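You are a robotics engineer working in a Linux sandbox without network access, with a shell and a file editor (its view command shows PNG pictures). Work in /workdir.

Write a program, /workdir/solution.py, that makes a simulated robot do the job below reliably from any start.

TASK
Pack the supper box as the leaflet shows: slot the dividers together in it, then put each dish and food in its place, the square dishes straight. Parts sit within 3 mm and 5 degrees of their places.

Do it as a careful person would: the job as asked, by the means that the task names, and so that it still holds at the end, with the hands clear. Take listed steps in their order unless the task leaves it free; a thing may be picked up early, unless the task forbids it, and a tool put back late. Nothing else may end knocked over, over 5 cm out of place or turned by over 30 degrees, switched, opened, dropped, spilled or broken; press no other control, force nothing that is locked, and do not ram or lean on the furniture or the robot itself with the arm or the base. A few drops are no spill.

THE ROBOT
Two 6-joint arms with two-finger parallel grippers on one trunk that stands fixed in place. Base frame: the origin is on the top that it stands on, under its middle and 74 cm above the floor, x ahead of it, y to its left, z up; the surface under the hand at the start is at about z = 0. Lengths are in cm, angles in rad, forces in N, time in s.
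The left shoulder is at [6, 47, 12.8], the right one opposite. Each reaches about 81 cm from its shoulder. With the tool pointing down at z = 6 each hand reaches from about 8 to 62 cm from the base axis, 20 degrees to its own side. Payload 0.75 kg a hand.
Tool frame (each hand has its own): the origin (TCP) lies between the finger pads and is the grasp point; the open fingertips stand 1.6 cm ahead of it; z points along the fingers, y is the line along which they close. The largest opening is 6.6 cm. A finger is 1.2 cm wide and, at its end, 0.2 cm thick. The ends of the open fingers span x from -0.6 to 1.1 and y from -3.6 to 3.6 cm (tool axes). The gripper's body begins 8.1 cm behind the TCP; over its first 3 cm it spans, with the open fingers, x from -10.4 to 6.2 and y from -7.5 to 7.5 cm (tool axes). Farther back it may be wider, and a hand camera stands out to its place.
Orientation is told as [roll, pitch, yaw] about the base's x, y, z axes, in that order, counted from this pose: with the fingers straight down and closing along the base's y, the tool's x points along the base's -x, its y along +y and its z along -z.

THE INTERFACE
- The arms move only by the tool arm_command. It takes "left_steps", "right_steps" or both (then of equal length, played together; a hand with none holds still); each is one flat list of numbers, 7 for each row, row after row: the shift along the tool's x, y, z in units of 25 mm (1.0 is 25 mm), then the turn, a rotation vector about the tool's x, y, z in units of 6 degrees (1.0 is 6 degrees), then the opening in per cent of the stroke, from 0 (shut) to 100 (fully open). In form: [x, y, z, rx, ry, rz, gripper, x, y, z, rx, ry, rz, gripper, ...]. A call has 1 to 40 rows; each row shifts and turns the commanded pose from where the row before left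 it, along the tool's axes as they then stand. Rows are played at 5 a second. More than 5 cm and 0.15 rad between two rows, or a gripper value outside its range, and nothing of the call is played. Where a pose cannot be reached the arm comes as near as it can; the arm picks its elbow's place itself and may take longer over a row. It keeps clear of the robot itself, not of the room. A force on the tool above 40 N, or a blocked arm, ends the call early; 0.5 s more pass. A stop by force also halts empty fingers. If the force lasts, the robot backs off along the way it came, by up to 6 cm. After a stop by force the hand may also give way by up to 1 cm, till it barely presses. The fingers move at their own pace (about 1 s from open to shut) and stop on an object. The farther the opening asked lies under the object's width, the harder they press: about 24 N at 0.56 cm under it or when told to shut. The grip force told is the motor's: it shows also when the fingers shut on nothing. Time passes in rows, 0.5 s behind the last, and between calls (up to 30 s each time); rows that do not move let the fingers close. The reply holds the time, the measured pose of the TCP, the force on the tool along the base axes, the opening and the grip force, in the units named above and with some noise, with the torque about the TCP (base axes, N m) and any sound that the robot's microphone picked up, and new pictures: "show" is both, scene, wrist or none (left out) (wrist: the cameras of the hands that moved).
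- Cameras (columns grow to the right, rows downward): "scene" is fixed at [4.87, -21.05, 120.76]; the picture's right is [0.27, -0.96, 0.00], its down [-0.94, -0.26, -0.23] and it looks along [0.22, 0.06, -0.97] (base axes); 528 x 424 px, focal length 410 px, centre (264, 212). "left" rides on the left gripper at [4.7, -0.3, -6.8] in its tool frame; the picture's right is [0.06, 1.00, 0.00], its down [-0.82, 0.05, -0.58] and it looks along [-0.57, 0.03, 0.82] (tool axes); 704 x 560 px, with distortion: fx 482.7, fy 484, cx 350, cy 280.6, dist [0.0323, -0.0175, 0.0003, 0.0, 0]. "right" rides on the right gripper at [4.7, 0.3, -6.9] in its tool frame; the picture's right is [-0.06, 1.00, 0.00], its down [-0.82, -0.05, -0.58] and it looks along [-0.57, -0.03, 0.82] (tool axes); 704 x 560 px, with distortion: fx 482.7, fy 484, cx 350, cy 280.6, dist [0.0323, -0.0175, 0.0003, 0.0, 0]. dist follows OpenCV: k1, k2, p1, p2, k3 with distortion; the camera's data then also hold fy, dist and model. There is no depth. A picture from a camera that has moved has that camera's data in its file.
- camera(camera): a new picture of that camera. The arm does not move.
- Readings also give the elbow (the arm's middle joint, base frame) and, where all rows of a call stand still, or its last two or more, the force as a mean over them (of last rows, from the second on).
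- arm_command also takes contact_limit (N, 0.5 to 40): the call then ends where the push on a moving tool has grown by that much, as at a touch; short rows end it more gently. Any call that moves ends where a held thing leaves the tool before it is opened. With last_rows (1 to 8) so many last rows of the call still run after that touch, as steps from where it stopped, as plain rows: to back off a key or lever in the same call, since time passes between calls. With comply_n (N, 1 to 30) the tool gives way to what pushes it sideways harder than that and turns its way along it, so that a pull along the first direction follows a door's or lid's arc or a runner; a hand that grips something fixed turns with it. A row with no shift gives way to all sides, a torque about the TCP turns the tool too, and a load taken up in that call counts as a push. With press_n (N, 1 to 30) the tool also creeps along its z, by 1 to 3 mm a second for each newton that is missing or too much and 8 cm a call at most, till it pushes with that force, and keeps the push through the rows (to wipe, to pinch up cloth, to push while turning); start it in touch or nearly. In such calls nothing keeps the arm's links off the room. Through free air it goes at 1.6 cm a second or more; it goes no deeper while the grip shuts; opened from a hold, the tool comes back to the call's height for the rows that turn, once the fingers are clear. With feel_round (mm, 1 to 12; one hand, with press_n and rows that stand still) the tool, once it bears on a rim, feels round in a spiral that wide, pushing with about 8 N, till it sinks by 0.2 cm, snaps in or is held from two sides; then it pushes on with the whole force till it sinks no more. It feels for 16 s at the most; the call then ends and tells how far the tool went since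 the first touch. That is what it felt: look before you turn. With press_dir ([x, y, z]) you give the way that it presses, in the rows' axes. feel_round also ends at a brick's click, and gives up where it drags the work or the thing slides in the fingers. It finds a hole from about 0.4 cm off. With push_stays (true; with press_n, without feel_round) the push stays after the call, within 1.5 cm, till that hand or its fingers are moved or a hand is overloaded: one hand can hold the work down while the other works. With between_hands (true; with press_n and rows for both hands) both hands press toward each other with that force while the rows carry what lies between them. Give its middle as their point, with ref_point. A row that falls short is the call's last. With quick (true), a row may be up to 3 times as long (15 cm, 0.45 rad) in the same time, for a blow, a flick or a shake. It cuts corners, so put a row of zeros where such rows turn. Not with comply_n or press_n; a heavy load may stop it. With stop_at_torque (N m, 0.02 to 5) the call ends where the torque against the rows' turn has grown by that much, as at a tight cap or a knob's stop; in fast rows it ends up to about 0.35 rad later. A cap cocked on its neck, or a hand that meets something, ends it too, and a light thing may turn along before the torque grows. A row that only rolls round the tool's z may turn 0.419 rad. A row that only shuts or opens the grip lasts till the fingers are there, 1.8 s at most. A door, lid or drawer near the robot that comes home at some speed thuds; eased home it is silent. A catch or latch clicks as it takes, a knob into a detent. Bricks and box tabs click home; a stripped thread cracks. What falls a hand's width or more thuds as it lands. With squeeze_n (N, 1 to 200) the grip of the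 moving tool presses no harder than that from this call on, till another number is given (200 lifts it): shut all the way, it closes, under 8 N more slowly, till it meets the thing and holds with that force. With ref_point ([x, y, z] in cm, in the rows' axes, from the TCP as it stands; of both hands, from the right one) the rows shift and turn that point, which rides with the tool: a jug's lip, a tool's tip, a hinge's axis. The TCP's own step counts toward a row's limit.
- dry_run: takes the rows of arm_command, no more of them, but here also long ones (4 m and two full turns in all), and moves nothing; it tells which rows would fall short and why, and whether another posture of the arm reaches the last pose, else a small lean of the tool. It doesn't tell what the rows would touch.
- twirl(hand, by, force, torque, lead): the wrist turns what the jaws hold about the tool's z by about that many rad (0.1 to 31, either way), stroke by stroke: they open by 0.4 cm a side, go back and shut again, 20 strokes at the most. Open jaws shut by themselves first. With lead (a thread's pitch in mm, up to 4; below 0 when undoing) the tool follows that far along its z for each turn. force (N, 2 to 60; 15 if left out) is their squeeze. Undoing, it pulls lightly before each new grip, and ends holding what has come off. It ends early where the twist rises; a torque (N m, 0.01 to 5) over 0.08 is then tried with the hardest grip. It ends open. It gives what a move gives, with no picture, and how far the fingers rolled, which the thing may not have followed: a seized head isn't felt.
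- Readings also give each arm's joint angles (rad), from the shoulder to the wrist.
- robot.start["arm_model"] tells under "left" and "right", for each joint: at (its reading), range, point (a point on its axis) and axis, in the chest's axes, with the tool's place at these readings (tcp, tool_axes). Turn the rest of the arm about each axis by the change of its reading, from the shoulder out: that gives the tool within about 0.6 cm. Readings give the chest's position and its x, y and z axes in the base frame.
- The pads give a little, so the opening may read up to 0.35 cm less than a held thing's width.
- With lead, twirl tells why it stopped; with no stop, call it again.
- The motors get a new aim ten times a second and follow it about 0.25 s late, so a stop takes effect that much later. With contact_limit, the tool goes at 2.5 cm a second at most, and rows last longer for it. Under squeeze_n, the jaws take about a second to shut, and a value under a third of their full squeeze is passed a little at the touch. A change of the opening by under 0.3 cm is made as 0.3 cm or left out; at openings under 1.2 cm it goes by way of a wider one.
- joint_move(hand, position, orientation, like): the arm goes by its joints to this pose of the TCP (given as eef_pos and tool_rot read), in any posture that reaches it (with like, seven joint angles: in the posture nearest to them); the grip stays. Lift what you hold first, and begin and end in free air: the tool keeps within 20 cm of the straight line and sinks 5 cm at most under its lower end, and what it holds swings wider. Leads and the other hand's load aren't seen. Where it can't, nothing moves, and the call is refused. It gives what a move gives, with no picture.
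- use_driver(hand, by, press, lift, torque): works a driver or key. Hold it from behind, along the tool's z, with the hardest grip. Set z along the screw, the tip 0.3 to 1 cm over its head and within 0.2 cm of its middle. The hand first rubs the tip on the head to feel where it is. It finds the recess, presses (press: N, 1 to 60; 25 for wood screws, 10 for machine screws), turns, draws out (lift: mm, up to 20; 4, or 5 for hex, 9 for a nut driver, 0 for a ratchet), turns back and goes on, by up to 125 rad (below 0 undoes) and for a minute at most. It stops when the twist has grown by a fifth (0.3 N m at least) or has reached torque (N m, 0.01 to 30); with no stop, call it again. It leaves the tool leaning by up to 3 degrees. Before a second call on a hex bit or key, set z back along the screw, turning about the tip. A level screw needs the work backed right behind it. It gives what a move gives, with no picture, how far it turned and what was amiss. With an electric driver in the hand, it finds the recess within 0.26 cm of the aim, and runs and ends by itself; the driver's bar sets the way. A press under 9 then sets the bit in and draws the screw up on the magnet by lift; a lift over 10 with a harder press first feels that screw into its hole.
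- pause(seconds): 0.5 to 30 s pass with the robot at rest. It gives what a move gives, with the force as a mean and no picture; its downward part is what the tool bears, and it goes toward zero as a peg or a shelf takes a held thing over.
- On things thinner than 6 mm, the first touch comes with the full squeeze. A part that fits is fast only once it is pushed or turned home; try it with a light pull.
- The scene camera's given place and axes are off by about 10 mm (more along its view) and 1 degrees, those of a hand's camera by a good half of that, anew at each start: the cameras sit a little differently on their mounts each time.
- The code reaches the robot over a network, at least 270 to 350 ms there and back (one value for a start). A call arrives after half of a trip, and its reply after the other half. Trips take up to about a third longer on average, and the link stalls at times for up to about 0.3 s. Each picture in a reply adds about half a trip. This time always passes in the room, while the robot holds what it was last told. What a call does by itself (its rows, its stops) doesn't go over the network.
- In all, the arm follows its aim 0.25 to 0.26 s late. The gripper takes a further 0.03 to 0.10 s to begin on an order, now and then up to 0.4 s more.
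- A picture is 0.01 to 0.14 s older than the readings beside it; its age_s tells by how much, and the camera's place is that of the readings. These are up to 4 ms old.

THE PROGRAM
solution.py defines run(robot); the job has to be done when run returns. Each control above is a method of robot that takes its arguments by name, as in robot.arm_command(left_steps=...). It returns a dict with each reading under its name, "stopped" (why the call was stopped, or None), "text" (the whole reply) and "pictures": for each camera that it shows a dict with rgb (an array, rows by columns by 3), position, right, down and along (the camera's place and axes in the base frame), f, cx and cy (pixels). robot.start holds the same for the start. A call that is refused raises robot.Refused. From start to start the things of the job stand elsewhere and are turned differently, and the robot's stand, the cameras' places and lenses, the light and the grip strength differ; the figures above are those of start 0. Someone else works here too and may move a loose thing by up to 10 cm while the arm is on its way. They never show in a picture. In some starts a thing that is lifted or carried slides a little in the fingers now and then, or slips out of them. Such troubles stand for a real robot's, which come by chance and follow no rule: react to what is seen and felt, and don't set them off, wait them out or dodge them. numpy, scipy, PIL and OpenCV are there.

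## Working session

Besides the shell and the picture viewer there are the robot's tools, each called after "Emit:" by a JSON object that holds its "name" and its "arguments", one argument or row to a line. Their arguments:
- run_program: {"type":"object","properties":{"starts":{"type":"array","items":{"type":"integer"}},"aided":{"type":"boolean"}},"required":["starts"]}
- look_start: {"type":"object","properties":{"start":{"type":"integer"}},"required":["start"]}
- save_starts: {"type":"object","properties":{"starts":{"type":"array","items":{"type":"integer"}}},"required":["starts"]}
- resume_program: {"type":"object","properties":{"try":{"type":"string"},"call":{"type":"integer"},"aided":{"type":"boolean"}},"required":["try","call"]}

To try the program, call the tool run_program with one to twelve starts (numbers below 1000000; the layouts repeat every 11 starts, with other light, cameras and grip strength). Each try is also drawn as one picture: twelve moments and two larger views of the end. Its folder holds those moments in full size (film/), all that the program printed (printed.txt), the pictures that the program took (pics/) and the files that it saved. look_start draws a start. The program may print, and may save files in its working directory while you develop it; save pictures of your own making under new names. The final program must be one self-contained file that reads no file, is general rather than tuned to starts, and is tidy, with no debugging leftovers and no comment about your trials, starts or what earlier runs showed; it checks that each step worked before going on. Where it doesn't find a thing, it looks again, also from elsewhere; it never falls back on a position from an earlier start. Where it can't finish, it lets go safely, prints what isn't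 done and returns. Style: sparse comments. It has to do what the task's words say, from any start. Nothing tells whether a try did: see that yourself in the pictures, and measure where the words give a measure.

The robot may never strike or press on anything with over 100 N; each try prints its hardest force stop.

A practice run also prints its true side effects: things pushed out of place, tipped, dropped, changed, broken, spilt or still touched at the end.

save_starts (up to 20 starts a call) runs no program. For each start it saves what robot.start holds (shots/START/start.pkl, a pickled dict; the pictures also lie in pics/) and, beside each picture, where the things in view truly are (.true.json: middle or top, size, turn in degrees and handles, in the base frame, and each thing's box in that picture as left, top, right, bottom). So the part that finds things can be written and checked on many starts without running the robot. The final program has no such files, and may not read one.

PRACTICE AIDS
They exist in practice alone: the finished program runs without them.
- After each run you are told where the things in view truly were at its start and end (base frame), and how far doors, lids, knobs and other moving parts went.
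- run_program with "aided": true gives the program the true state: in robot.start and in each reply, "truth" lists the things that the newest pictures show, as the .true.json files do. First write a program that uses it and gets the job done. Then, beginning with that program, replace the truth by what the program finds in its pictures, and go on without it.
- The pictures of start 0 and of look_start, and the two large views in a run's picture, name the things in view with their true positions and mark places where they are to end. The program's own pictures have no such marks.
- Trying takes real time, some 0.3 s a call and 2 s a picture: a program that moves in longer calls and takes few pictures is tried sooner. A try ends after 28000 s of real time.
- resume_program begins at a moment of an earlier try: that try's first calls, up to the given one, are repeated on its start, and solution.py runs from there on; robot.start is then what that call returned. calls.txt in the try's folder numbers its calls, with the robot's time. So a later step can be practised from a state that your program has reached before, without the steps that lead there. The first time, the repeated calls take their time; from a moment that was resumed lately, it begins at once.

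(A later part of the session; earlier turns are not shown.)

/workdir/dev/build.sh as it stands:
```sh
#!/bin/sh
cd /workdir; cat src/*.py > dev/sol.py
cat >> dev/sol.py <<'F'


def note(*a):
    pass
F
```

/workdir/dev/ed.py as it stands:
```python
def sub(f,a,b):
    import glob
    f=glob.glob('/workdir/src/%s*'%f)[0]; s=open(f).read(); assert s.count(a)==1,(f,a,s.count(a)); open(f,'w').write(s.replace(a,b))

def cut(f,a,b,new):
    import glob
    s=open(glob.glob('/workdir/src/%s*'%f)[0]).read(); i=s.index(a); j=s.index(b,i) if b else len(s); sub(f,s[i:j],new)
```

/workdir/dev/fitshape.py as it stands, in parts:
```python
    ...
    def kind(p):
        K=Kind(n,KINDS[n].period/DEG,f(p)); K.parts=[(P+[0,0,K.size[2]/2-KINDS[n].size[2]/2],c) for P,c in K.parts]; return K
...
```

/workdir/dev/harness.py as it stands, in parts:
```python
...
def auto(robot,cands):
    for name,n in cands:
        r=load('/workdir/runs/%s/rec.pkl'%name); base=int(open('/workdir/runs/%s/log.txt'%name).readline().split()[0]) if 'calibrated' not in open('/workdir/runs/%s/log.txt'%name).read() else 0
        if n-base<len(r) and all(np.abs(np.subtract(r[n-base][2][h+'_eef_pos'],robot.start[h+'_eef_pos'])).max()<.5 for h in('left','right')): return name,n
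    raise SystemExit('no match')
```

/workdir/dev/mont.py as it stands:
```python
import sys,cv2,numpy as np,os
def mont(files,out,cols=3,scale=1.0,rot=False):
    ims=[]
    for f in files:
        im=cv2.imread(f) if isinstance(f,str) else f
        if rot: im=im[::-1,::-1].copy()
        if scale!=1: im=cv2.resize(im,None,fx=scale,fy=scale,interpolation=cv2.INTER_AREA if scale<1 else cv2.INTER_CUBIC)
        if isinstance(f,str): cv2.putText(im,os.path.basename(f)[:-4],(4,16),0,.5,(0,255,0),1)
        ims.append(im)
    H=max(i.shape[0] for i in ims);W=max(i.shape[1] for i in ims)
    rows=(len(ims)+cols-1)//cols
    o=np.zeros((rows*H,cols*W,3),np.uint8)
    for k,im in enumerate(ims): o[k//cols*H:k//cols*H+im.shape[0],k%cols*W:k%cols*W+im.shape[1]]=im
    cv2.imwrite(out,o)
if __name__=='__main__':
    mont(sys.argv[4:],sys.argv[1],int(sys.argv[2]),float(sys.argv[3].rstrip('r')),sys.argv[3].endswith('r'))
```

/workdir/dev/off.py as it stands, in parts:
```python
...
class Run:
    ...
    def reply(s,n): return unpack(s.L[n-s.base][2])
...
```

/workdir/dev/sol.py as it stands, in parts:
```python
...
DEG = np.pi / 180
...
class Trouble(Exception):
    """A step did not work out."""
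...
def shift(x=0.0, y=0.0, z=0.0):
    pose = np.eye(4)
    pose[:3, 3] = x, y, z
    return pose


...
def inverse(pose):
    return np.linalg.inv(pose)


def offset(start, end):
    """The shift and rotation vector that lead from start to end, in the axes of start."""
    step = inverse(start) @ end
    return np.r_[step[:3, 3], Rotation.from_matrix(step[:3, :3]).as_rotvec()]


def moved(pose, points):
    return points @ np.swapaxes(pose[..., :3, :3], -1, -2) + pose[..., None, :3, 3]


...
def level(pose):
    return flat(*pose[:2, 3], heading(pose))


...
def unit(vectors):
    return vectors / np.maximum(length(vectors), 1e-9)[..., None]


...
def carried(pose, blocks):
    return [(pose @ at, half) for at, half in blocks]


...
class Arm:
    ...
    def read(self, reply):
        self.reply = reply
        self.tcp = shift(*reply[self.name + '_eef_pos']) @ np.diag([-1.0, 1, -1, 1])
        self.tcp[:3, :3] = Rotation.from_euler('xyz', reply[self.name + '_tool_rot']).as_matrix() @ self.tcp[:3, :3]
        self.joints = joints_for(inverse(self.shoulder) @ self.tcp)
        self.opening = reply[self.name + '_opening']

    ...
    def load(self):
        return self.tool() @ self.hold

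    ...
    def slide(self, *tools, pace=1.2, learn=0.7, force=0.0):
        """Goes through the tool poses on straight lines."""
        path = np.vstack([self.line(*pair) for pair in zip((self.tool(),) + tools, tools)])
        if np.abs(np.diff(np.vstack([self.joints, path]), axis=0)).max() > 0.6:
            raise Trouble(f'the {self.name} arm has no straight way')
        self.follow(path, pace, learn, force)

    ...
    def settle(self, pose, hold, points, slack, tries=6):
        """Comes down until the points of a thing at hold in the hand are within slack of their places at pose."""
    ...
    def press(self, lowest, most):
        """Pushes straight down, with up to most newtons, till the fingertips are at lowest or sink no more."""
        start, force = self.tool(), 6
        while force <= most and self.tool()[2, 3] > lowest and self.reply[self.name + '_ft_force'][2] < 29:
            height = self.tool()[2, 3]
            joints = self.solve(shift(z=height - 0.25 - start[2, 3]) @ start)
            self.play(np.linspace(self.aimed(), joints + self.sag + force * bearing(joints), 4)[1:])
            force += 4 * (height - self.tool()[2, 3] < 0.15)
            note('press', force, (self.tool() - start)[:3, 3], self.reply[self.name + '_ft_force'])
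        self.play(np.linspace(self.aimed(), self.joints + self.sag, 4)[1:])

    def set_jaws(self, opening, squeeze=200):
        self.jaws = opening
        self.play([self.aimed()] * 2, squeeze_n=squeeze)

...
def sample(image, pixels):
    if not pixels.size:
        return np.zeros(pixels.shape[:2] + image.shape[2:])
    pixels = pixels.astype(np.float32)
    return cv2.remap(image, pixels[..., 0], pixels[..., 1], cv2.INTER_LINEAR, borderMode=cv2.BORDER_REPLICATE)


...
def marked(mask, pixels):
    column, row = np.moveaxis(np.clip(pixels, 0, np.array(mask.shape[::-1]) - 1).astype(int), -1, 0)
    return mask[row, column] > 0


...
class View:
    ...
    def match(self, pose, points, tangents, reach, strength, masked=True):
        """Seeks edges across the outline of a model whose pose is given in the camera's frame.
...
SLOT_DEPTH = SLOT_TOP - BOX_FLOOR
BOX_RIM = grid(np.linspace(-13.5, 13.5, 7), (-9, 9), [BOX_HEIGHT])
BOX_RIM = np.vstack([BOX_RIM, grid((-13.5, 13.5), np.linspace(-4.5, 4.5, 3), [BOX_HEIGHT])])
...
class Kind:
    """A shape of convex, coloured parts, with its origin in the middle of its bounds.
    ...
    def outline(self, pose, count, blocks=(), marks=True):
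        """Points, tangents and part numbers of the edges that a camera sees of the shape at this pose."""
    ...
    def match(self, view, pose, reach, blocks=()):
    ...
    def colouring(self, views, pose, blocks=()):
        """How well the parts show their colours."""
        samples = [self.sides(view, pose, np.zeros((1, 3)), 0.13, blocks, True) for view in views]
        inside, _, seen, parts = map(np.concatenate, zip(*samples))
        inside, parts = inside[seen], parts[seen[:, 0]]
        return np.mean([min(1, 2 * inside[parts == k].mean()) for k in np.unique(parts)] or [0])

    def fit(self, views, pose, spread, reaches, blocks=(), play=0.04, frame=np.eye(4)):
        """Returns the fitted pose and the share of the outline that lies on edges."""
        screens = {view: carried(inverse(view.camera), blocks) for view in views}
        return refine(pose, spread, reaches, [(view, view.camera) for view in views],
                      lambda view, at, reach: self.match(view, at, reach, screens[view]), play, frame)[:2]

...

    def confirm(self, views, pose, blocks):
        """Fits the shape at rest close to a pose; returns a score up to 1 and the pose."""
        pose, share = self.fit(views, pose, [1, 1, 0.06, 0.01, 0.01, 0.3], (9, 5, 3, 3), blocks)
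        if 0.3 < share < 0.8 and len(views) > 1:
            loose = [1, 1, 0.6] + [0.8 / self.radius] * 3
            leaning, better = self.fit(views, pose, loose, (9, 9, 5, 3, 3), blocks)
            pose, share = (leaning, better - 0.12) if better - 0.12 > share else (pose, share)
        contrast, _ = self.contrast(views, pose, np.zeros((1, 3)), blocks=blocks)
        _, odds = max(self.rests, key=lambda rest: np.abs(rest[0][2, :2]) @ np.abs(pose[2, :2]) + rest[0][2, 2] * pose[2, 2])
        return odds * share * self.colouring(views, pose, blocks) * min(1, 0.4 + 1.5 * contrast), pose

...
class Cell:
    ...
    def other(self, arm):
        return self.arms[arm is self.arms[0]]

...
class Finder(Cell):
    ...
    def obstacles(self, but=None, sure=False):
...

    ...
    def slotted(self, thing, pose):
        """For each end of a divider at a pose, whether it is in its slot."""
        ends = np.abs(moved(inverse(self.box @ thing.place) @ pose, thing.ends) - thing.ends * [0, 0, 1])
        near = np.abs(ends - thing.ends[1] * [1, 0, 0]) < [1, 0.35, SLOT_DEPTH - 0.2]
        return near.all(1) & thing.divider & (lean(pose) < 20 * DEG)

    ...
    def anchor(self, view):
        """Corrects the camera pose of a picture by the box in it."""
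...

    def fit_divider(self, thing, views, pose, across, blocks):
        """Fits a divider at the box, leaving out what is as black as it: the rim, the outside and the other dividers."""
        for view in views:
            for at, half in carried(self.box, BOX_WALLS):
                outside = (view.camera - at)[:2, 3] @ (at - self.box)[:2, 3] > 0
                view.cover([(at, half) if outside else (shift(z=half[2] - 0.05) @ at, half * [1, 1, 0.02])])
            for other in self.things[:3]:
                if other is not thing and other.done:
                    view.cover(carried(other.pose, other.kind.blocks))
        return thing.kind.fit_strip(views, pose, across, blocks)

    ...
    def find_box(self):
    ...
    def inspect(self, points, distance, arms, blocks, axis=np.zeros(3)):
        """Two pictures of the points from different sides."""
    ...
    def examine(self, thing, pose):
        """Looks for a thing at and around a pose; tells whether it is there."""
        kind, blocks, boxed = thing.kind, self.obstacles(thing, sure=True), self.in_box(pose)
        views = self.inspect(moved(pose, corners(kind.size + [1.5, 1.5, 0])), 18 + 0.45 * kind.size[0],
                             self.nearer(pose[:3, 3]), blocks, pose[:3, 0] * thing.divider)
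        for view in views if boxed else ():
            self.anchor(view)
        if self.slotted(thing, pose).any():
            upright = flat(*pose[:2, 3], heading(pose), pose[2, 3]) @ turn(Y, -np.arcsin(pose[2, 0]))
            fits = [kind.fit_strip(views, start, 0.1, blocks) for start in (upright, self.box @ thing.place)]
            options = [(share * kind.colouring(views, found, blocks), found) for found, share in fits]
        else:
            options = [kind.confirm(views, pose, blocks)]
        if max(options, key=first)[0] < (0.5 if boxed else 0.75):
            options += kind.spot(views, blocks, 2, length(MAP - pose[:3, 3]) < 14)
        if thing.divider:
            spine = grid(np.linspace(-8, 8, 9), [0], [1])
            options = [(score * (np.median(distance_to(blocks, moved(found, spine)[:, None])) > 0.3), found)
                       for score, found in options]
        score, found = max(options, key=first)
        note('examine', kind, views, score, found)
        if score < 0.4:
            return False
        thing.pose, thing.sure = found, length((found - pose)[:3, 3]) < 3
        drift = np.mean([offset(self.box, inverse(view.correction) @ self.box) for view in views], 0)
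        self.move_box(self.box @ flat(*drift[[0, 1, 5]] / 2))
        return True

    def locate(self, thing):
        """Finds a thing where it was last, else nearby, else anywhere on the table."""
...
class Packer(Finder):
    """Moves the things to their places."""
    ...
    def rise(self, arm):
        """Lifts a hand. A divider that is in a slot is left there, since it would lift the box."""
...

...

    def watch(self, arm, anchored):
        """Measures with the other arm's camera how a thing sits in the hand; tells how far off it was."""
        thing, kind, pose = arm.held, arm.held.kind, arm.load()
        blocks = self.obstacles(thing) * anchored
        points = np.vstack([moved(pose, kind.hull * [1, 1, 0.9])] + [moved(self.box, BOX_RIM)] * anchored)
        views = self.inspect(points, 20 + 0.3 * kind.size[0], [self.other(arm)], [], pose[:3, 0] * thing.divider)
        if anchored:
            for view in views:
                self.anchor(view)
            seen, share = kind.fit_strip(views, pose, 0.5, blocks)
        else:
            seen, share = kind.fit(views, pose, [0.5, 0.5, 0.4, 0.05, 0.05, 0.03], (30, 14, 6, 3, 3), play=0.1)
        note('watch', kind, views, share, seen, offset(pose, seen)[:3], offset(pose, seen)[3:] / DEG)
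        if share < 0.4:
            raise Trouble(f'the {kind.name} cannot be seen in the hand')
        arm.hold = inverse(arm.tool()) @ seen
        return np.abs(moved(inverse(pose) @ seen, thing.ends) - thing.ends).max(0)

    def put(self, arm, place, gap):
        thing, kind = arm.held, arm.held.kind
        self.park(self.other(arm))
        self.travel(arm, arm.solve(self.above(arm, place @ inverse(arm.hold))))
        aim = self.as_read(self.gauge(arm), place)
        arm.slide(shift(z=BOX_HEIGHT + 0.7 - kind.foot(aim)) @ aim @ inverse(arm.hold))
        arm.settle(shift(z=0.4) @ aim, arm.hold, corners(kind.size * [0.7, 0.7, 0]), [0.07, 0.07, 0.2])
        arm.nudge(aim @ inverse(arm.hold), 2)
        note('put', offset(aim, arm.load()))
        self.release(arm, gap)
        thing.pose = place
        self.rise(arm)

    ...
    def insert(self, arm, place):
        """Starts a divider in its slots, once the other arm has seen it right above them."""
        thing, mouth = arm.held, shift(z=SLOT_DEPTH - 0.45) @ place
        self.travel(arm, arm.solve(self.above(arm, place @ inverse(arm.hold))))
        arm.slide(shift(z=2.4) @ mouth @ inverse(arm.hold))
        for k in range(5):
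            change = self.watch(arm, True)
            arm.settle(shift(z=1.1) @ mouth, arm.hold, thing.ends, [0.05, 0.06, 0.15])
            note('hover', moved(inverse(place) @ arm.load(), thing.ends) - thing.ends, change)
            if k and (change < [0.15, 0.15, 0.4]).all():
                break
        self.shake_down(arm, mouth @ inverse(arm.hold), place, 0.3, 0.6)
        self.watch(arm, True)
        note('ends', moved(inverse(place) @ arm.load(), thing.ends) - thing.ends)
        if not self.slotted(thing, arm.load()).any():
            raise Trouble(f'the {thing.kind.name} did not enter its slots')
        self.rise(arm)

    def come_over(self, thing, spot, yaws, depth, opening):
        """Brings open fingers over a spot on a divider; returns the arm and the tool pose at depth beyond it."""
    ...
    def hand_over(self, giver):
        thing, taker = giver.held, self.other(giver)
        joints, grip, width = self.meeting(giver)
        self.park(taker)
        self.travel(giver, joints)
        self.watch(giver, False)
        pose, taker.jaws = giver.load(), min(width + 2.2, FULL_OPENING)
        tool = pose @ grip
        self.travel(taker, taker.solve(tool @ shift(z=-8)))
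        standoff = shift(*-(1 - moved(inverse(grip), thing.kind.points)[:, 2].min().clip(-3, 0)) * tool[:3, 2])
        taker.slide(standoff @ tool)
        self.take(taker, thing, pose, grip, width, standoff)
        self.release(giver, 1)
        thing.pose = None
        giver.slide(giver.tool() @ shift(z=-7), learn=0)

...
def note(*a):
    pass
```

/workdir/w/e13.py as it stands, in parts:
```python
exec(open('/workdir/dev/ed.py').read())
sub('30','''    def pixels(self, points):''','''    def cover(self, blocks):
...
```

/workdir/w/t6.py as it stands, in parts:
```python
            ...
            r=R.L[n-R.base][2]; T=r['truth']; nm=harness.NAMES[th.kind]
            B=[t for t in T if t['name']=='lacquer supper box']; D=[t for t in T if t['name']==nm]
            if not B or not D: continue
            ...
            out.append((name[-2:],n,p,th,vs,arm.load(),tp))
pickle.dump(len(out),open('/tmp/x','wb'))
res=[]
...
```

View /workdir/w/v1.jpg

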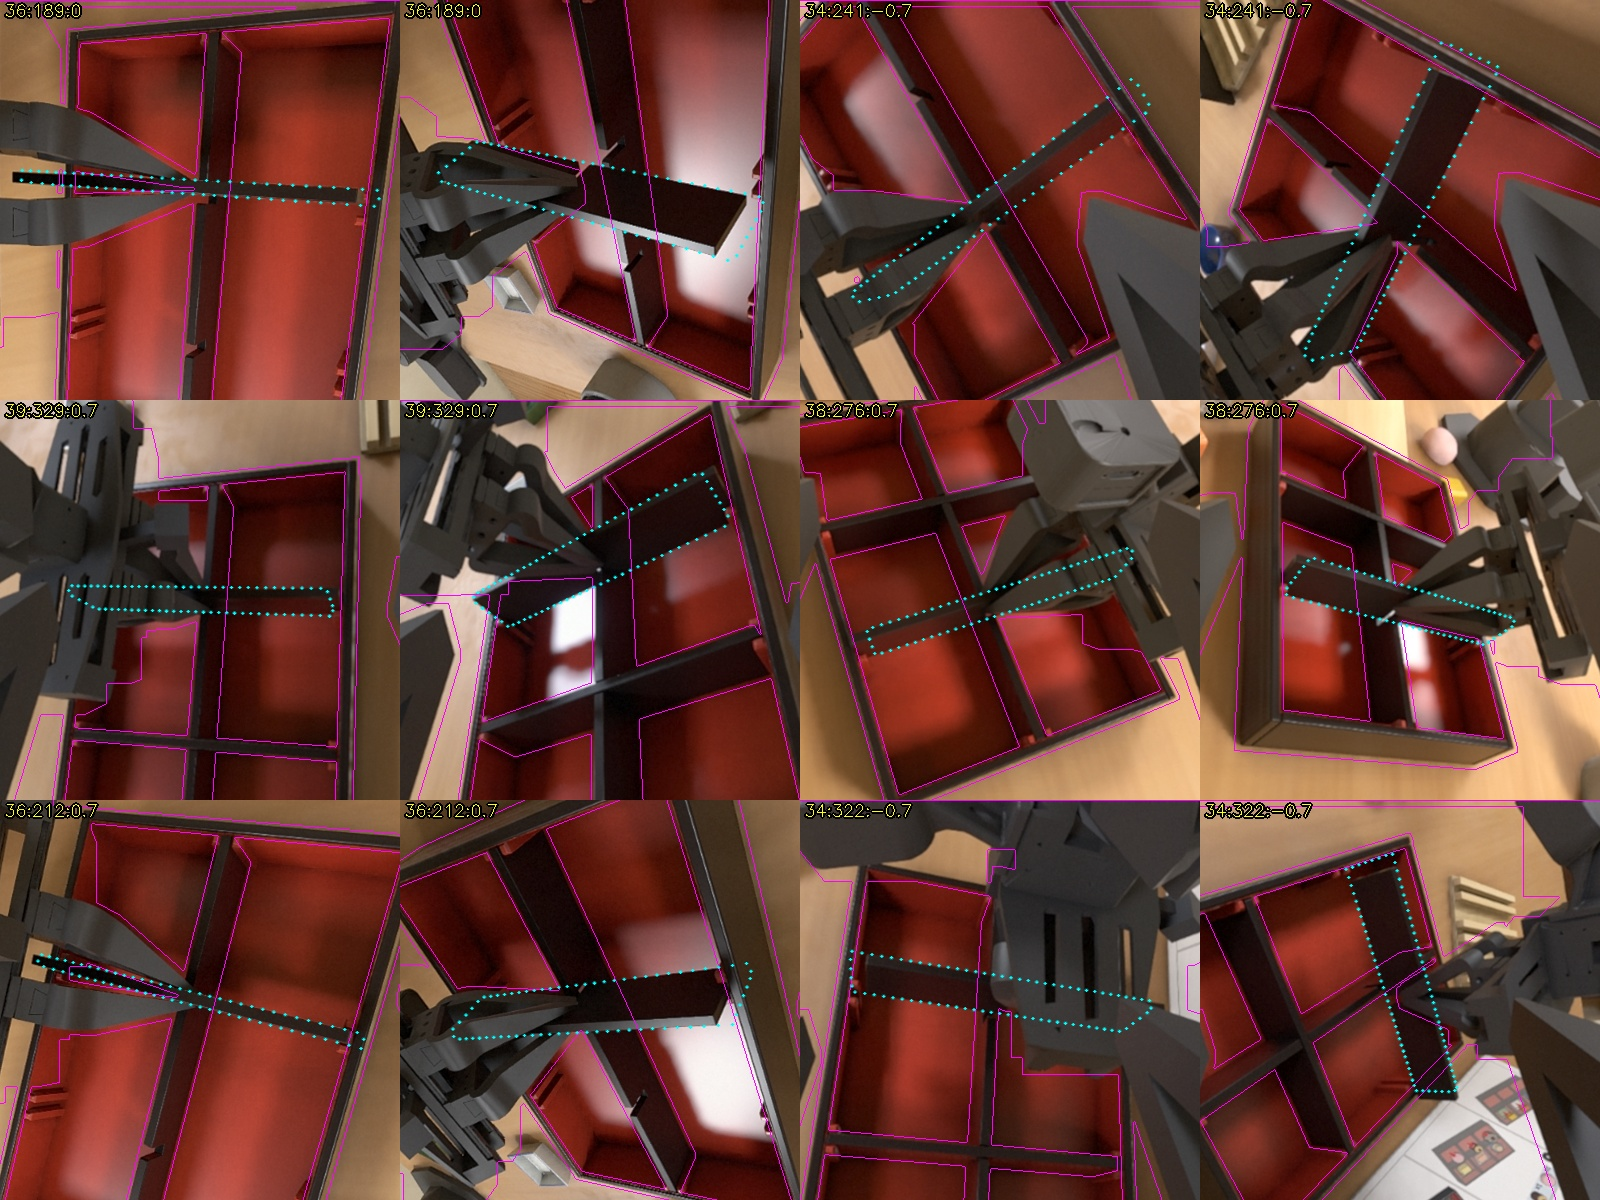

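```bash
cd /workdir; cat > w/t6data.py <<'E'
exec(open('/workdir/w/t6.py').read().split("pickle.dump(len(out)")[0])
D=[]
for nm,n,p,th,vs,pose,tp in out:
    V=[(v.rgb,v.hidden,v.camera,v.lens,v.arm.gain) for v in vs]
    D.append((nm,n,p.box,[(t.pose,t.done,t.sure) for t in p.things],p.things.index(th),V,pose,tp))
pickle.dump(D,open('/workdir/w/watch_%s.pkl'%sys.argv[1][-2:],'wb'))
E
(python3 w/t6data.py 025_start3{3,4,5,6,7,8} & python3 w/t6data.py 025_start39 025_start4{0,1,2,3}; wait)
cat > w/t8.py <<'E'
exec(open('/workdir/dev/off.py').read())
np.set_printoptions(precision=2,suppress=True,linewidth=200)
class A: size=(704,560)
class V(View):
    camera=None
    def __init__(s,d): s.rgb,h,s.camera,s.lens,g=d; s.hidden=h.copy(); s.arm=A(); s.arm.gain=g
class R: start=pickle.load(open('/workdir/runs/025_start33/start.pkl','rb'))
p=Packer(R)
if len(sys.argv)>2: exec(open(sys.argv[2]).read())
res=[]
for nm,n,p.box,T,k,vs,pose,tp in pickle.load(open('/workdir/w/watch_%s.pkl'%sys.argv[1],'rb')):
    for t,d in zip(p.things,T): t.pose,t.done,t.sure=d
    th=p.things[k]; row=[]
    for sl in (-.6,0,.6):
        seen,share=p.fit_divider(th,[V(d) for d in vs],pose@shift(sl),.5,p.obstacles(th))[:2]
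        d=level(seen)[:3,:3].T@(tp-seen[:3,3]); row.append([*d,share,getattr(th.kind,'votes',0)])
    row=np.array(row); res.append(row)
    if np.abs(row[:,0]).max()>.25: print(nm,n,th.kind.name[:5],'z%.1f'%tp[2],row[:,0],row[:,1],row[:,3],row[:,4],flush=True)
res=np.array(res); print(len(res),'out>.25',(np.abs(res[:,:,0])>.25).sum(0),(np.abs(res[:,:,1])>.2).sum(0),'med',np.median(np.abs(res[:,1,:3]),0).ravel(),'share',res[:,1,3].mean(0),'votes',np.percentile(res[:,:,4],[10,25,50]))
E
cat > w/v_a.py <<'E'
def fit_strip(self, views, pose, across, blocks=(), play=0.02):
    spread = [0.01, across, 0.6, 0.001, 0.08, across / 12]
    pose, _ = self.fit(views, pose, spread, (25, 12, 6, 3), blocks, play, level(pose))
    slips, votes = np.linspace(-1.5, 1.5, 61), 0
    for view in views:
        back = inverse(view.camera)
        for reach in (8,16,30):
            matches = self.match(view, back @ pose, reach, carried(back, blocks))
            misses = np.array([matches.misses(back @ pose @ shift(slip)) for slip in slips])
            votes = votes + (np.exp(-(misses / 1.5) ** 2) * (np.ptp(misses, axis=0) > 12)).sum(1)/3
    best=np.argmax(votes - 3 * slips ** 2); self.votes=votes[best]
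    pose = pose @ shift(slips[best])
    return self.fit(views, pose, [0.1, 0.1, 0.2, 0.001, 0.02, 0.01], (5, 3, 3), blocks, play, level(pose))
Kind.fit_strip=fit_strip
E
(python3 w/t8.py 33 w/v_a.py & python3 w/t8.py 39 w/v_a.py; wait)
```

```text
33 115 long  z7.4 [-0.07 -0.07 -0.72] [-0.05 -0.05 -0.04] [0.87 0.86 0.87] [4.86 7.62 0.  ]
33 125 long  z6.5 [ 0.03 -0.16 -0.42] [-0.19 -0.04 -0.04] [0.76 0.73 0.77] [3.33 4.27 3.62]
33 132 long  z6.5 [0.26 0.12 0.12] [-0.25 -0.1  -0.11] [0.66 0.89 0.89] [6.72 8.43 2.6 ]
39 135 long  z4.4 [ 0.55  0.52 -0.17] [-0.47 -0.35 -0.01] [0.74 0.69 0.88] [6.24 4.96 4.01]
39 236 short z7.9 [-0.06 -0.07 -0.51] [-0.05 -0.07 -0.19] [0.98 0.98 0.87] [10.37 15.08  6.66]
39 256 short z5.7 [ 0.   -0.05 -0.35] [-0.1  -0.15 -0.16] [0.97 0.97 0.87] [4.71 4.87 1.56]
33 166 long  z4.9 [ 0.4   0.06 -0.09] [-0.07 -0.07 -0.07] [0.95 0.93 0.97] [3.54 3.7  2.72]
39 302 short z7.5 [ 0.34  0.09 -0.41] [-0.11  0.09  0.39] [0.86 0.98 0.78] [ 7.4  14.3   6.71]
33 234 short z8.1 [ 0.29 -0.15 -0.51] [-0.17  0.12  0.32] [0.85 0.96 0.86] [ 9.08 13.24  9.07]
39 309 short z6.8 [ 0.46  0.02 -0.12] [-0.16  0.03  0.1 ] [0.87 0.92 0.92] [ 5.9  14.84  7.6 ]
39 329 short z4.7 [ 0.39 -0.07 -0.61] [-0.1   0.1   0.29] [0.92 0.91 0.77] [ 5.19 11.08  6.71]
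34 130 long  z7.7 [ 0.1   0.09 -0.76] [-0.02 -0.02 -0.04] [0.79 0.8  0.7 ] [3.64 5.4  0.33]
34 241 short z6.8 [ 0.57 -0.11 -0.11] [0.08 0.06 0.06] [1.   0.99 1.  ] [0.   2.66 3.89]
34 267 short z4.7 [ 0.52 -0.12 -0.15] [0.07 0.09 0.04] [0.98 0.96 0.96] [0.   3.55 3.61]
34 322 short z6.5 [ 0.86  0.05 -0.04] [-0.09 -0.1  -0.19] [0.87 0.94 0.93] [ 6.52 12.57  8.51]
34 352 short z4.8 [ 0.36 -0.12 -0.11] [ 0.03 -0.04 -0.01] [0.93 0.94 0.94] [3.17 3.9  9.31]
41 266 short z6.6 [ 0.09  0.09 -0.75] [-0.01 -0.02 -0.02] [0.89 0.89 0.9 ] [8.76 1.31 0.  ]
41 272 short z6.6 [ 0.13  0.12 -0.47] [ 0.04  0.03 -0.15] [0.96 0.96 0.85] [ 9.35 10.06  7.81]
41 279 short z6.8 [ 0.12  0.08 -0.41] [ 0.07  0.05 -0.13] [0.92 0.96 0.91] [9.93 8.02 7.23]
41 292 short z5.2 [0.28 0.16 0.15] [0.02 0.02 0.02] [0.92 0.89 0.9 ] [7.9  5.11 4.85]
42 135 long  z4.9 [ 0.33 -0.04 -0.09] [-0.13 -0.11 -0.1 ] [0.9  0.95 0.95] [5.26 9.18 7.37]
36 124 long  z6.9 [ 0.07  0.07 -0.55] [-0.11 -0.11 -0.11] [0.95 0.95 0.96] [4.88 7.41 0.  ]
36 140 long  z4.4 [ 0.28  0.28 -0.34] [-0.04 -0.04 -0.03] [0.76 0.76 0.78] [1.91 0.97 0.  ]
42 195 short z6.7 [0.53 0.14 0.07] [-0.1   0.02  0.04] [0.67 0.8  0.85] [8.   7.36 5.83]
36 198 short z6.9 [ 0.46 -0.03 -0.63] [-0.   -0.01 -0.01] [0.88 0.96 0.87] [2.02 3.84 0.  ]
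42 216 short z5.9 [ 0.31  0.32 -0.5 ] [0.14 0.13 0.05] [0.9  0.9  0.86] [7.31 5.78 4.32]
36 212 short z4.7 [ 0.05  0.05 -0.65] [-0.02 -0.03 -0.03] [0.96 0.97 0.95] [2.73 4.65 0.  ]
42 459 short z8.2 [ 0.44 -0.04 -0.48] [-0.41  0.09  0.39] [0.66 0.87 0.83] [ 7.   14.46  9.53]
42 467 short z6.3 [ 0.63 -0.01 -0.02] [0.15 0.01 0.  ] [0.89 0.88 0.89] [ 3.25 11.99  6.92]
42 474 short z6.7 [-0.05 -0.04 -0.64] [0.12 0.11 0.99] [0.98 0.99 0.79] [3.73 9.1  7.49]
42 481 short z6.8 [ 0.51 -0.09 -0.09] [ 0.03 -0.05 -0.05] [0.75 0.93 0.93] [ 1.99 13.99  9.61]
37 111 long  z7.6 [ 0.05  0.05 -0.69] [-0.14 -0.13 -0.09] [0.96 0.96 0.95] [4.13 6.05 3.58]
42 486 short z6.6 [ 0.62 -0.08 -0.12] [0.01 0.08 0.14] [0.92 1.   0.99] [2.24 6.31 9.26]
37 133 long  z4.9 [ 0.37  0.03 -0.  ] [-0.04 -0.05 -0.04] [0.91 0.94 0.94] [5.42 6.09 3.87]
43 137 long  z6.2 [ 0.56 -0.03 -0.04] [-0.05  0.05  0.06] [0.6  0.94 0.95] [ 8.86 10.92  6.9 ]
43 151 long  z4.4 [ 0.37  0.36 -0.65] [-0.08 -0.08 -0.08] [0.86 0.88 0.9 ] [4.06 4.02 0.  ]
43 216 short z7.9 [-0.01 -0.02 -0.41] [0.16 0.15 0.39] [0.79 0.82 0.77] [11.25 19.77  8.95]
37 208 short z6.4 [ 0.02  0.01 -0.44] [-0.05 -0.05  0.12] [0.81 0.82 0.63] [16.35 15.75  3.09]
37 233 short z4.8 [-0.   -0.   -0.81] [-0.04 -0.04 -0.04] [0.79 0.8  0.78] [7.94 6.6  0.  ]
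43 286 short z7.7 [ 0.28  0.21 -0.87] [0.24 0.14 0.14] [0.7  0.66 0.6 ] [6.88 6.44 2.4 ]
38 133 long  z4.2 [ 0.08 -0.05 -0.48] [0.05 0.07 0.06] [0.81 0.79 0.76] [3.72 5.16 5.5 ]
43 335 short z4.9 [0.93 0.06 0.06] [-0.07  0.05  0.05] [0.69 0.76 0.77] [4.61 4.99 2.22]
55 out>.25 [16  3 13] [3 1 6] med [0.07 0.05 0.05] share 0.9245649839162081 votes [3.89 5.78 8.02]
38 204 short z5.0 [ 0.47 -0.06 -0.08] [ 0.01 -0.1  -0.06] [0.88 0.96 0.97] [2.47 9.46 6.92]
38 257 short z7.9 [ 0.04  0.02 -0.26] [-0.08 -0.12 -0.2 ] [0.99 0.97 0.92] [5.46 9.21 4.02]
59 out>.25 [11  1 13] [3 2 5] med [0.05 0.07 0.06] share 0.9195020870109452 votes [2.55 3.99 7.13]
```

```bash
cd /workdir; cat > w/v_b.py <<'E'
def end_edges(self, view, pose, slips, blocks):
    back = inverse(view.camera)
    points, tangents, _ = self.outline(back @ pose, 250, carried(back, blocks))
    points, tangents = (part[np.abs(tangents[:, 0]) < 0.5] for part in (points, tangents))
    pixels = view.pixels(moved(pose, points[:, None] + slips[:, None] * [1, 0, 0]))
    along = view.pixels(moved(pose, points + 0.01 * tangents)) - view.pixels(moved(pose, points))
    outward = GAP * unit(along)[:, None, ::-1] * [1, -1]
    red = np.log(cv2.GaussianBlur(np.float32(view.rgb[..., 0]), (0, 0), 0.8) + 15)
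    rises = sample(red, pixels + outward) - sample(red, pixels - outward)
    return (np.clip(rises, -CAP/2, CAP) * ~marked(view.hidden, pixels)).sum(0)/CAP
def fit_strip(self, views, pose, across, blocks=(), play=0.02):
    spread = [FIRST, across, 0.6, 0.001, 0.08, across / 12]
    start=pose
    pose, _ = self.fit(views, pose, spread, (25, 12, 6, 3), blocks, play, level(pose))
    slips = np.linspace(-1.5, 1.5, 61)+offset(pose,start)[0]
    votes = sum(end_edges(self,view,pose,slips,blocks) for view in views)
    best=np.argmax(votes - FEE * (slips-slips[30]) ** 2); self.votes=votes[best]
    pose = pose @ shift(slips[best])
    return self.fit(views, pose, [0.1, 0.3, 0.3, 0.001, 0.03, 0.02], (8, 5, 3, 3), blocks, play, level(pose))
Kind.fit_strip=fit_strip
GAP,CAP,FEE,FIRST=eval(sys.argv[3])
E
for c in "2,0.5,3,0.01" "2,0.5,3,0.5" "2,0.3,3,0.5"; do echo $c; (python3 w/t8.py 33 w/v_b.py $c > w/o1.txt & python3 w/t8.py 39 w/v_b.py $c > w/o2.txt; wait); tail -qn1 w/o1.txt w/o2.txt; done; cat w/o1.txt w/o2.txt
```

```text
2,0.5,3,0.01
59 out>.25 [4 3 2] [3 2 2] med [0.06 0.07 0.05] share 0.9195646503540365 votes [12.01 17.5  23.37]
55 out>.25 [9 5 8] [2 2 5] med [0.08 0.06 0.05] share 0.92834380338524 votes [14.61 18.36 23.86]
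2,0.5,3,0.5
59 out>.25 [4 3 4] [2 2 1] med [0.05 0.07 0.05] share 0.920843074464488 votes [12.46 17.95 24.38]
55 out>.25 [6 4 4] [1 1 1] med [0.08 0.06 0.05] share 0.9274350770022872 votes [17.   20.66 26.8 ]
2,0.3,3,0.5
59 out>.25 [4 3 3] [2 2 1] med [0.06 0.07 0.05] share 0.9187528911992919 votes [13.3  20.91 26.19]
55 out>.25 [5 4 3] [1 2 1] med [0.08 0.06 0.05] share 0.9272273228324849 votes [17.48 22.43 28.79]
33 166 long  z4.9 [ 0.38  0.08 -0.16] [-0.07 -0.07 -0.07] [0.96 0.92 0.97] [8.19 7.64 6.66]
33 234 short z8.1 [-0.25 -0.25 -0.26] [0.18 0.18 0.18] [0.96 0.96 0.96] [33.14 32.85 33.17]
36 140 long  z4.4 [0.41 0.41 0.22] [-0.04 -0.04 -0.04] [0.75 0.75 0.77] [12.1  11.1   9.18]
36 198 short z6.9 [ 0.3   0.31 -0.93] [-0.01 -0.01 -0.01] [0.92 0.91 0.86] [4.75 4.69 1.94]
38 133 long  z4.2 [ 0.05  0.05 -0.47] [0.05 0.05 0.07] [0.8  0.8  0.76] [14.69 13.28 12.86]
59 out>.25 [4 3 3] [2 2 1] med [0.06 0.07 0.05] share 0.9187528911992919 votes [13.3  20.91 26.19]
39 135 long  z4.4 [ 0.59  0.58 -0.18] [-0.49 -0.48 -0.01] [0.77 0.76 0.88] [14.54 15.03  9.81]
41 292 short z5.2 [0.27 0.27 0.27] [0.01 0.01 0.01] [0.93 0.93 0.93] [27.15 28.15 26.07]
42 216 short z5.9 [0.3  0.31 0.32] [0.16 0.16 0.13] [0.93 0.94 0.9 ] [21.89 22.32 16.22]
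43 137 long  z6.2 [0.58 0.01 0.01] [-0.06  0.05  0.05] [0.58 0.94 0.94] [20.41 22.   22.  ]
43 151 long  z4.4 [ 0.38  0.34 -0.9 ] [-0.08 -0.08 -0.08] [0.87 0.86 0.87] [13.26 13.13  2.78]
55 out>.25 [5 4 3] [1 2 1] med [0.08 0.06 0.05] share 0.9272273228324849 votes [17.48 22.43 28.79]
```

```bash
cd /workdir; cat > w/e14.py <<'E'
exec(open('/workdir/dev/ed.py').read())
cut('50','    def fit_strip(','    def confirm(','''    def end_edges(self, view, pose, slips, blocks):
        """For each slip of a divider along itself, how many points of its ends lie on an edge that reddens outward."""
        back = inverse(view.camera)
        points, tangents, _ = self.outline(back @ pose, 250, carried(back, blocks))
        points, tangents = (part[np.abs(tangents[:, 0]) < 0.5] for part in (points, tangents))
        pixels = view.pixels(moved(pose, points[:, None] + slips[:, None] * [1, 0, 0]))
        along = view.pixels(moved(pose, points + 0.01 * tangents)) - view.pixels(moved(pose, points))
        outward = unit(along)[:, None, ::-1] * [2, -2]
        red = np.log(cv2.GaussianBlur(np.float32(view.rgb[..., 0]), (0, 0), 0.8) + 15)
        rises = sample(red, pixels + outward) - sample(red, pixels - outward)
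        return (np.clip(rises / 0.4, -0.5, 1) * ~marked(view.hidden, pixels)).sum(0)

    def fit_strip(self, views, start, across, blocks):
        """Fits a divider, then its ends apart; returns its pose, the share on edges and whether the ends were clear."""
        pose, _ = self.fit(views, start, [across, across, 0.6, 0.001, 0.08, across / 12], (25, 12, 6, 3), blocks, 0.02, level(start))
        pose, slips = pose @ shift(offset(pose, start)[0]), np.linspace(-1.5, 1.5, 61)
        votes = sum(self.end_edges(view, pose, slips, blocks) for view in views) - 3 * slips ** 2
        pose = pose @ shift(slips[votes.argmax()])
        pose, share = self.fit(views, pose, [0.1, 0.3, 0.3, 0.001, 0.03, 0.02], (8, 5, 3, 3), blocks, 0.02, level(pose))
        return pose, share, votes.max() > 10 and share > 0.7

''')
sub('70','''            fits = [kind.fit_strip(views, start, 0.1, blocks) for start in (upright, self.box @ thing.place)]
            options = [(share * kind.colouring(views, found, blocks), found) for found, share in fits]''','''            fits = [self.fit_divider(thing, views, start, 0.2) for start in (upright, self.box @ thing.place)]
            options = [(share * kind.colouring(views, found, blocks), found) for found, share, _ in fits]''')
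sub('70','def fit_divider(self, thing, views, pose, across, blocks):','def fit_divider(self, thing, views, pose, across):')
sub('70','return thing.kind.fit_strip(views, pose, across, blocks)','return thing.kind.fit_strip(views, pose, across, self.obstacles(thing))')
sub('70','< [1, 0.35, SLOT_DEPTH - 0.2]','< [1.5, 0.5, SLOT_DEPTH - 0.15]')
cut('80','    def watch(','    def put(','''    def watch(self, arm):
        """Measures with the other arm's camera how a thing sits in the hand."""
        kind, pose = arm.held.kind, arm.load()
        views = self.inspect(moved(pose, kind.hull), 20 + 0.3 * kind.size[0], [self.other(arm)], [])
        seen, share = kind.fit(views, pose, [0.5, 0.5, 0.4, 0.05, 0.05, 0.03], (30, 14, 6, 3, 3), play=0.1)
        note('watch', kind, views, share, seen, offset(pose, seen)[:3], offset(pose, seen)[3:] / DEG)
        if share > 0.4:
            arm.hold = inverse(arm.tool()) @ seen

    def spot_check(self, arm):
        """Measures with the other arm's camera where a held divider is over the box; tells whether it was as expected."""
        thing, kind, pose = arm.held, arm.held.kind, arm.load()
        points = np.vstack([moved(pose, kind.hull), moved(self.box, BOX_RIM)])
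        views = self.inspect(points, 20 + 0.3 * kind.size[0], [self.other(arm)], [], pose[:3, 0])
        for view in views:
            self.anchor(view)
        seen, share, clear = self.fit_divider(thing, views, pose, 0.5)
        note('watch', kind, views, share, clear, seen, offset(pose, seen)[:3], offset(pose, seen)[3:] / DEG)
        if share < 0.4:
            raise Trouble(f'the {kind.name} cannot be seen in the hand')
        arm.hold = inverse(arm.tool()) @ seen
        return clear and (np.abs(moved(inverse(pose) @ seen, thing.ends) - thing.ends) < [0.15, 0.15, 0.4]).all()

''')
sub('80','change = self.watch(arm, True)','agreed = self.spot_check(arm)')
sub('80','thing.ends) - thing.ends, change)','thing.ends) - thing.ends, agreed)')
sub('80','if k and (change < [0.15, 0.15, 0.4]).all():','if k and agreed:')
sub('80','self.watch(arm, True)','self.spot_check(arm)')
sub('80','self.watch(giver, False)','self.watch(giver)')
E
python3 w/e14.py; sh dev/build.sh
cat > dev/x2.py <<'E'
import sol
from sol import *
def report(p,thing,tag):
    thing.sure=False; p.locate(thing); place=p.box@thing.place
    T=p.arms[0].robot.truth
    sol.note('RESULT',tag,moved(inverse(place)@thing.pose,thing.ends),T['lacquer supper box']['centre'],T['lacquer supper box']['yaw'])
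def drag(p,thing,force,dist,where):
    place,end=p.box@thing.place,thing.ends[p.slotted(thing,thing.pose).argmin()]
    s=np.sign(end[0])
    arm,tool=p.come_over(thing,thing.pose@shift(where*(end[0]-2.5*s),0,0.8),(0,180),0.5,2.5)
    arm.settle(shift(z=2.2)@tool,np.eye(4),np.zeros((1,3)),0.15); arm.slide(tool,learn=0); arm.set_jaws(0)
    d=-s*level(thing.pose)[:3,0]; side=level(thing.pose)[:3,1]
    arm.slide(shift(z=-.1)@tool,learn=0,pace=.4,force=force)
    for step in (d*dist*.5,d*dist,d*dist+side*.5,d*dist-side*.5,d*dist):
        arm.slide(shift(*step)@shift(z=-.1)@tool,learn=0,pace=.3,force=force)
        sol.note('drag',level(thing.pose)[:3,:3].T@(arm.tool()-tool)[:3,3],level(thing.pose)[:3,:3].T@arm.reply[arm.name+'_ft_force'])
    arm.press(99,0); arm.set_jaws(2.5); p.rise(arm)
def body(p):
    thing=[t for t in p.things[:3] if not t.done][0]
    report(p,thing,'before')
    for force in (18,):
        drag(p,thing,force,1.5,1)
        try: p.find_box()
        except Trouble as e: print(e)
        report(p,thing,force)
E
cat > solution.py <<'E'
import sys; sys.path.insert(0,'/workdir/dev'); import harness,x2
def run(robot): harness.go(robot,resume=harness.auto(robot,[('025_start33',258),('025_start40',194),('025_start41',299)]),body=x2.body)
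E
```

```text
(no output)
```

Emit:
{"name": "resume_program", "arguments": {
  "try": "025_start33",
  "call": 258,
  "aided": true
}}

```text
start 33: the program ran to its end; ended at 700 s after 27 calls; force stops 0; side effects: none; picture: runs/026_start33/film.png
truly, at the start (base frame, cm): lacquer supper box middle [37.7, -15.2, 2.2], turned -67.0 degrees; long divider middle [43.4, 18.2, 2.4], turned -99.0 degrees; short divider middle [34.5, 19.6, 2.4], turned -99.0 degrees; short divider middle [38.9, 18.9, 2.4], turned -99.0 degrees; little blue bowl middle [11.2, 3.5, 1.3], turned -157.0 degrees; square white dish middle [3.3, 16.6, 0.9], turned 41.0 degrees; square green dish middle [17.5, 17.6, 0.9], turned -172.0 degrees; simmered radish round middle [49.9, -35.9, 1.6], turned -104.0 degrees; grilled salmon piece middle [47.9, -42.1, 1.2], turned 10.0 degrees; rolled omelette slice middle [29.3, -63.6, 1.2], turned 0.0 degrees; moulded rice cake middle [20.5, -58.0, 1.9], turned 84.0 degrees; lidded soy pot middle [35.1, -45.0, 3.7], turned 158.0 degrees; pink bean sweet middle [42.5, -61.2, 1.6], turned -164.0 degrees; food board middle [32.4, -46.0, 0.6], turned -90.0 degrees; pickled plums jar middle [68.9, 44.0, 4.3], turned -78.0 degrees; rice seasoning jar middle [67.7, 35.0, 4.8], turned -96.0 degrees
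truly, at the end (base frame, cm): lacquer supper box middle [36.1, -16.0, 2.2], turned -69.0 degrees; long divider middle [36.1, -16.0, 2.4], turned -69.0 degrees; short divider middle [34.3, 19.6, 2.4], turned -98.0 degrees; short divider middle [37.7, -20.2, 4.6], turned 22.0 degrees; little blue bowl middle [11.2, 3.5, 1.3], turned -157.0 degrees; square white dish middle [3.3, 16.6, 0.9], turned 41.0 degrees; square green dish middle [17.5, 17.6, 0.9], turned -172.0 degrees; simmered radish round middle [49.9, -35.9, 1.6], turned -104.0 degrees; grilled salmon piece middle [47.9, -42.1, 1.2], turned 10.0 degrees; rolled omelette slice middle [29.3, -63.6, 1.2], turned 0.0 degrees; moulded rice cake middle [20.5, -58.0, 1.9], turned 84.0 degrees; lidded soy pot middle [35.1, -45.0, 3.7], turned 158.0 degrees; pink bean sweet middle [42.5, -61.2, 1.6], turned -164.0 degrees; food board middle [32.4, -46.0, 0.6], turned -90.0 degrees; leaflet middle [65.6, -13.1, 13.3], turned -90.0 degrees; divider rack middle [38.7, 19.0, 0.8], turned -98.0 degrees
```

```bash
cd /workdir; grep -E "RESULT|drag|PRINT|examine|CRASH" $(ls -d runs/026*)/log.txt | cut -c1-200
```

```text
262 t649 r7 examine short divider 0.99 <39.63 -18.99 5.80 y23.5 t2.7> TRUE d[-0.04 0.03 0. ] y-0.6 t3
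262 t649 r7 RESULT before [[ 8.58 -0.05 1.18] [-9.2 -0.24 2.02]] 37.70 -15.00 2.20 -67.00
270 t664 r20 drag [-1. -0.06 -0.93] [6.25 0.33 3.5 ]
271 t666 r22 drag [-2.06 -0.36 -2.13] [9.66 1.14 2.6 ]
272 t668 r25 drag [-2.21 -0.21 -2.06] [-3.08 -2.81 0.2 ]
273 t670 r29 drag [-2.19 -0.19 -2.15] [4.1 2.14 2.6 ]
274 t673 r32 drag [-2.26 -0.21 -2.09] [-1.57 -0.84 0.4 ]
285 t699 r51 examine short divider 0.87 <37.69 -20.07 4.57 y21.8 t4.6> TRUE d[ 0.01 -0.05 0.03] y0.8 t4
285 t699 r51 RESULT 18 [[ 9.04 -0.14 1.08] [-8.7 -0.19 -0.34]] 36.10 -16.00 2.20 -69.00
```

Emit:
{"name": "resume_program", "arguments": {
  "try": "025_start40",
  "call": 194,
  "aided": true
}}

```text
start 40: the program ran to its end; ended at 576 s after 27 calls; force stops 0; side effects: none; picture: runs/027_start40/film.png
truly, at the start (base frame, cm): lacquer supper box middle [27.9, -10.2, 2.2], turned 74.0 degrees; long divider middle [50.3, 25.3, 2.4], turned -87.0 degrees; short divider middle [41.3, 24.8, 2.4], turned -87.0 degrees; short divider middle [45.8, 25.0, 2.4], turned -87.0 degrees; little blue bowl middle [50.1, -12.8, 1.3], turned -24.0 degrees; square white dish middle [67.9, 17.5, 0.9], turned 19.0 degrees; square green dish middle [14.1, 22.5, 0.9], turned 81.0 degrees; simmered radish round middle [26.1, -32.9, 1.6], turned -70.0 degrees; grilled salmon piece middle [54.5, -28.5, 1.2], turned 172.0 degrees; rolled omelette slice middle [33.8, -52.1, 2.4], turned 4.0 degrees; moulded rice cake middle [25.0, -51.9, 1.9], turned 127.0 degrees; lidded soy pot middle [51.4, -45.7, 2.5], turned -42.0 degrees; pink bean sweet middle [49.1, -36.5, 1.6], turned 12.0 degrees; food board middle [37.4, -41.0, 0.6], turned -90.0 degrees; divider rack middle [45.8, 25.0,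 0.8], turned -87.0 degrees; leaflet middle [68.1, -11.1, 13.3], turned -89.0 degrees
truly, at the end (base frame, cm): lacquer supper box middle [27.9, -9.8, 2.2], turned 74.0 degrees; long divider middle [27.9, -9.8, 5.3], turned -106.0 degrees; short divider middle [41.4, 24.8, 2.4], turned -87.0 degrees; short divider middle [45.9, 25.0, 2.4], turned -87.0 degrees; little blue bowl middle [41.3, -17.2, 1.3], turned -27.0 degrees; square white dish middle [67.9, 17.5, 0.9], turned 19.0 degrees; square green dish middle [14.1, 22.5, 0.9], turned 81.0 degrees; simmered radish round middle [26.1, -32.9, 1.6], turned -70.0 degrees; grilled salmon piece middle [54.5, -28.5, 1.2], turned 172.0 degrees; rolled omelette slice middle [33.8, -52.1, 2.4], turned 4.0 degrees; moulded rice cake middle [25.0, -51.9, 1.9], turned 127.0 degrees; lidded soy pot middle [51.4, -45.7, 2.5], turned -42.0 degrees; pink bean sweet middle [49.1, -36.5, 1.6], turned 12.0 degrees; food board middle [37.4, -41.0, 0.6], turned -90.0 degrees; divider rack middle [45.9, 25.0, 0.8], turned -87.0 degrees
```

Emit:
{"name": "resume_program", "arguments": {
  "try": "025_start41",
  "call": 299,
  "aided": true
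}}

```text
start 41: the program ran to its end; ended at 753 s after 15 calls; force stops 1, the hardest at 40 N; side effects: sb short0 is still touched; picture: runs/028_start41/film.png
truly, at the start (base frame, cm): lacquer supper box middle [23.1, 7.2, 2.2], turned -7.0 degrees; long divider middle [51.1, 29.6, 2.4], turned -89.0 degrees; short divider middle [42.1, 29.5, 2.4], turned -89.0 degrees; short divider middle [46.6, 29.6, 2.4], turned -89.0 degrees; little blue bowl middle [30.1, 25.1, 1.3], turned 2.0 degrees; square white dish middle [15.8, 30.5, 0.9], turned -146.0 degrees; square green dish middle [23.5, 40.2, 0.9], turned -71.0 degrees; simmered radish round middle [45.3, -29.5, 1.6], turned 108.0 degrees; grilled salmon piece middle [49.0, -6.1, 1.2], turned -166.0 degrees; rolled omelette slice middle [20.4, -15.7, 1.2], turned -51.0 degrees; moulded rice cake middle [39.8, -17.9, 3.1], turned 25.0 degrees; lidded soy pot middle [38.7, -28.6, 3.7], turned 100.0 degrees; pink bean sweet middle [20.0, -36.3, 1.6], turned -29.0 degrees; divider rack middle [46.6, 29.6, 0.8], turned -89.0 degrees; food board middle [32.4, -26.0, 0.6], turned -90.0 degrees; leaflet middle [66.0, 7.0, 13.3], turned -90.0 degrees
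truly, at the end (base frame, cm): lacquer supper box middle [23.1, 7.4, 2.2], turned -7.0 degrees; long divider middle [23.1, 7.4, 2.4], turned 173.0 degrees; short divider middle [27.6, 6.4, 5.2], turned -98.0 degrees; short divider middle [18.6, 7.9, 2.4], turned -96.0 degrees; little blue bowl middle [30.1, 25.1, 1.3], turned 2.0 degrees; square white dish middle [15.8, 30.5, 0.9], turned -146.0 degrees; square green dish middle [23.5, 40.2, 0.9], turned -71.0 degrees; simmered radish round middle [45.3, -29.5, 1.6], turned 108.0 degrees; grilled salmon piece middle [49.0, -6.1, 1.2], turned -166.0 degrees; rolled omelette slice middle [20.4, -15.7, 1.2], turned -51.0 degrees; moulded rice cake middle [39.8, -17.9, 3.1], turned 25.0 degrees; lidded soy pot middle [38.7, -28.6, 3.7], turned 100.0 degrees; pink bean sweet middle [20.0, -36.3, 1.6], turned -29.0 degrees; food board middle [32.4, -26.0, 0.6], turned -90.0 degrees; divider rack middle [46.1, 29.6, 0.8], turned -88.0 degrees; leaflet middle [66.0, 7.0, 13.3], turned -90.0 degrees
^^^^^^^^^^^^^^^^^^^^^^^^^^^^
  File "/workdir/dev/sol.py", line 314, in slide
    self.follow(path, pace, learn, force)
    ~~~~~~~~~~~^^^^^^^^^^^^^^^^^^^^^^^^^^
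  File "/workdir/dev/sol.py", line 301, in follow
    self.play(aims)
    ~~~~~~~~~^^^^^^
  File "/workdir/dev/sol.py", line 286, in play
    raise Trouble(f'the {self.name} arm was stopped ({self.reply["stopped"] or "out of reach"})')
sol.Trouble: the right arm was stopped (stopped in row 4 (right hand): the force on the tool passed its limit at 40 N (the readings are from after the stop); the commanded pose is now the measured one)
```

```bash
cd /workdir; grep -hE "RESULT|drag|PRINT|examine|CRASH| over " runs/02[78]*/log.txt | cut -c1-200
```

```text
198 t528 r7 examine long divider 0.98 <27.62 -10.29 5.84 y-105.2 t1.7> TRUE d[ 0.01 -0.06 -0.04] y0.6 t2
198 t528 r7 RESULT before [[ 13.15 -0.01 1.24] [-13.63 -0.21 2.05]] 27.90 -10.20 2.20 74.00
198 t528 r7 over 0.03 right 1.74
206 t547 r18 drag [-0.04 0.05 -0.12] [13.24 -3.34 26.6 ]
207 t548 r19 drag [-0.43 -0.13 -1.21] [10.31 -1.34 9.5 ]
208 t550 r21 drag [-0.51 0.06 -1.25] [ 1.79 -0.86 0.4 ]
209 t553 r24 drag [-0.75 -0.33 -1.21] [ 0.47 0.96 -0.4 ]
210 t554 r26 drag [-0.76 -0.34 -1.19] [ 0.02 -0.82 0.2 ]
221 t575 r43 examine long divider 0.86 <27.70 -9.59 5.21 y-106.0 t0.3> TRUE d[ 0.09 -0.07 0.09] y0.1 t1
221 t575 r43 RESULT 18 [[ 13.5 -0.09 1.07] [-13.3 -0.05 0.95]] 27.90 -9.80 2.20 74.00
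303 t728 r5 examine short divider 0.96 <27.88 6.22 5.16 y-97.2 t6.7> TRUE d[-0. 0.02 0.04] y0.6 t7
303 t728 r5 RESULT before [[ 8.18 -0.06 -0.07] [-9.5 0.13 2. ]] 23.00 7.20 2.20 -7.00
303 t728 r5 over 0.16 right 3.32
313 t751 r18 drag [ 0.03 0.09 -0.19] [14.65 -3.5 25.7 ]
314 t753 r20 CRASH Traceback (most recent call last): File "/workdir/dev/harness.py", line 80, in go try: body(Packer(robot)) if body else sol.run(robot) ~~~~^^^^^^^^^^^^^^^ File "/workdir/dev/x2.py",
```

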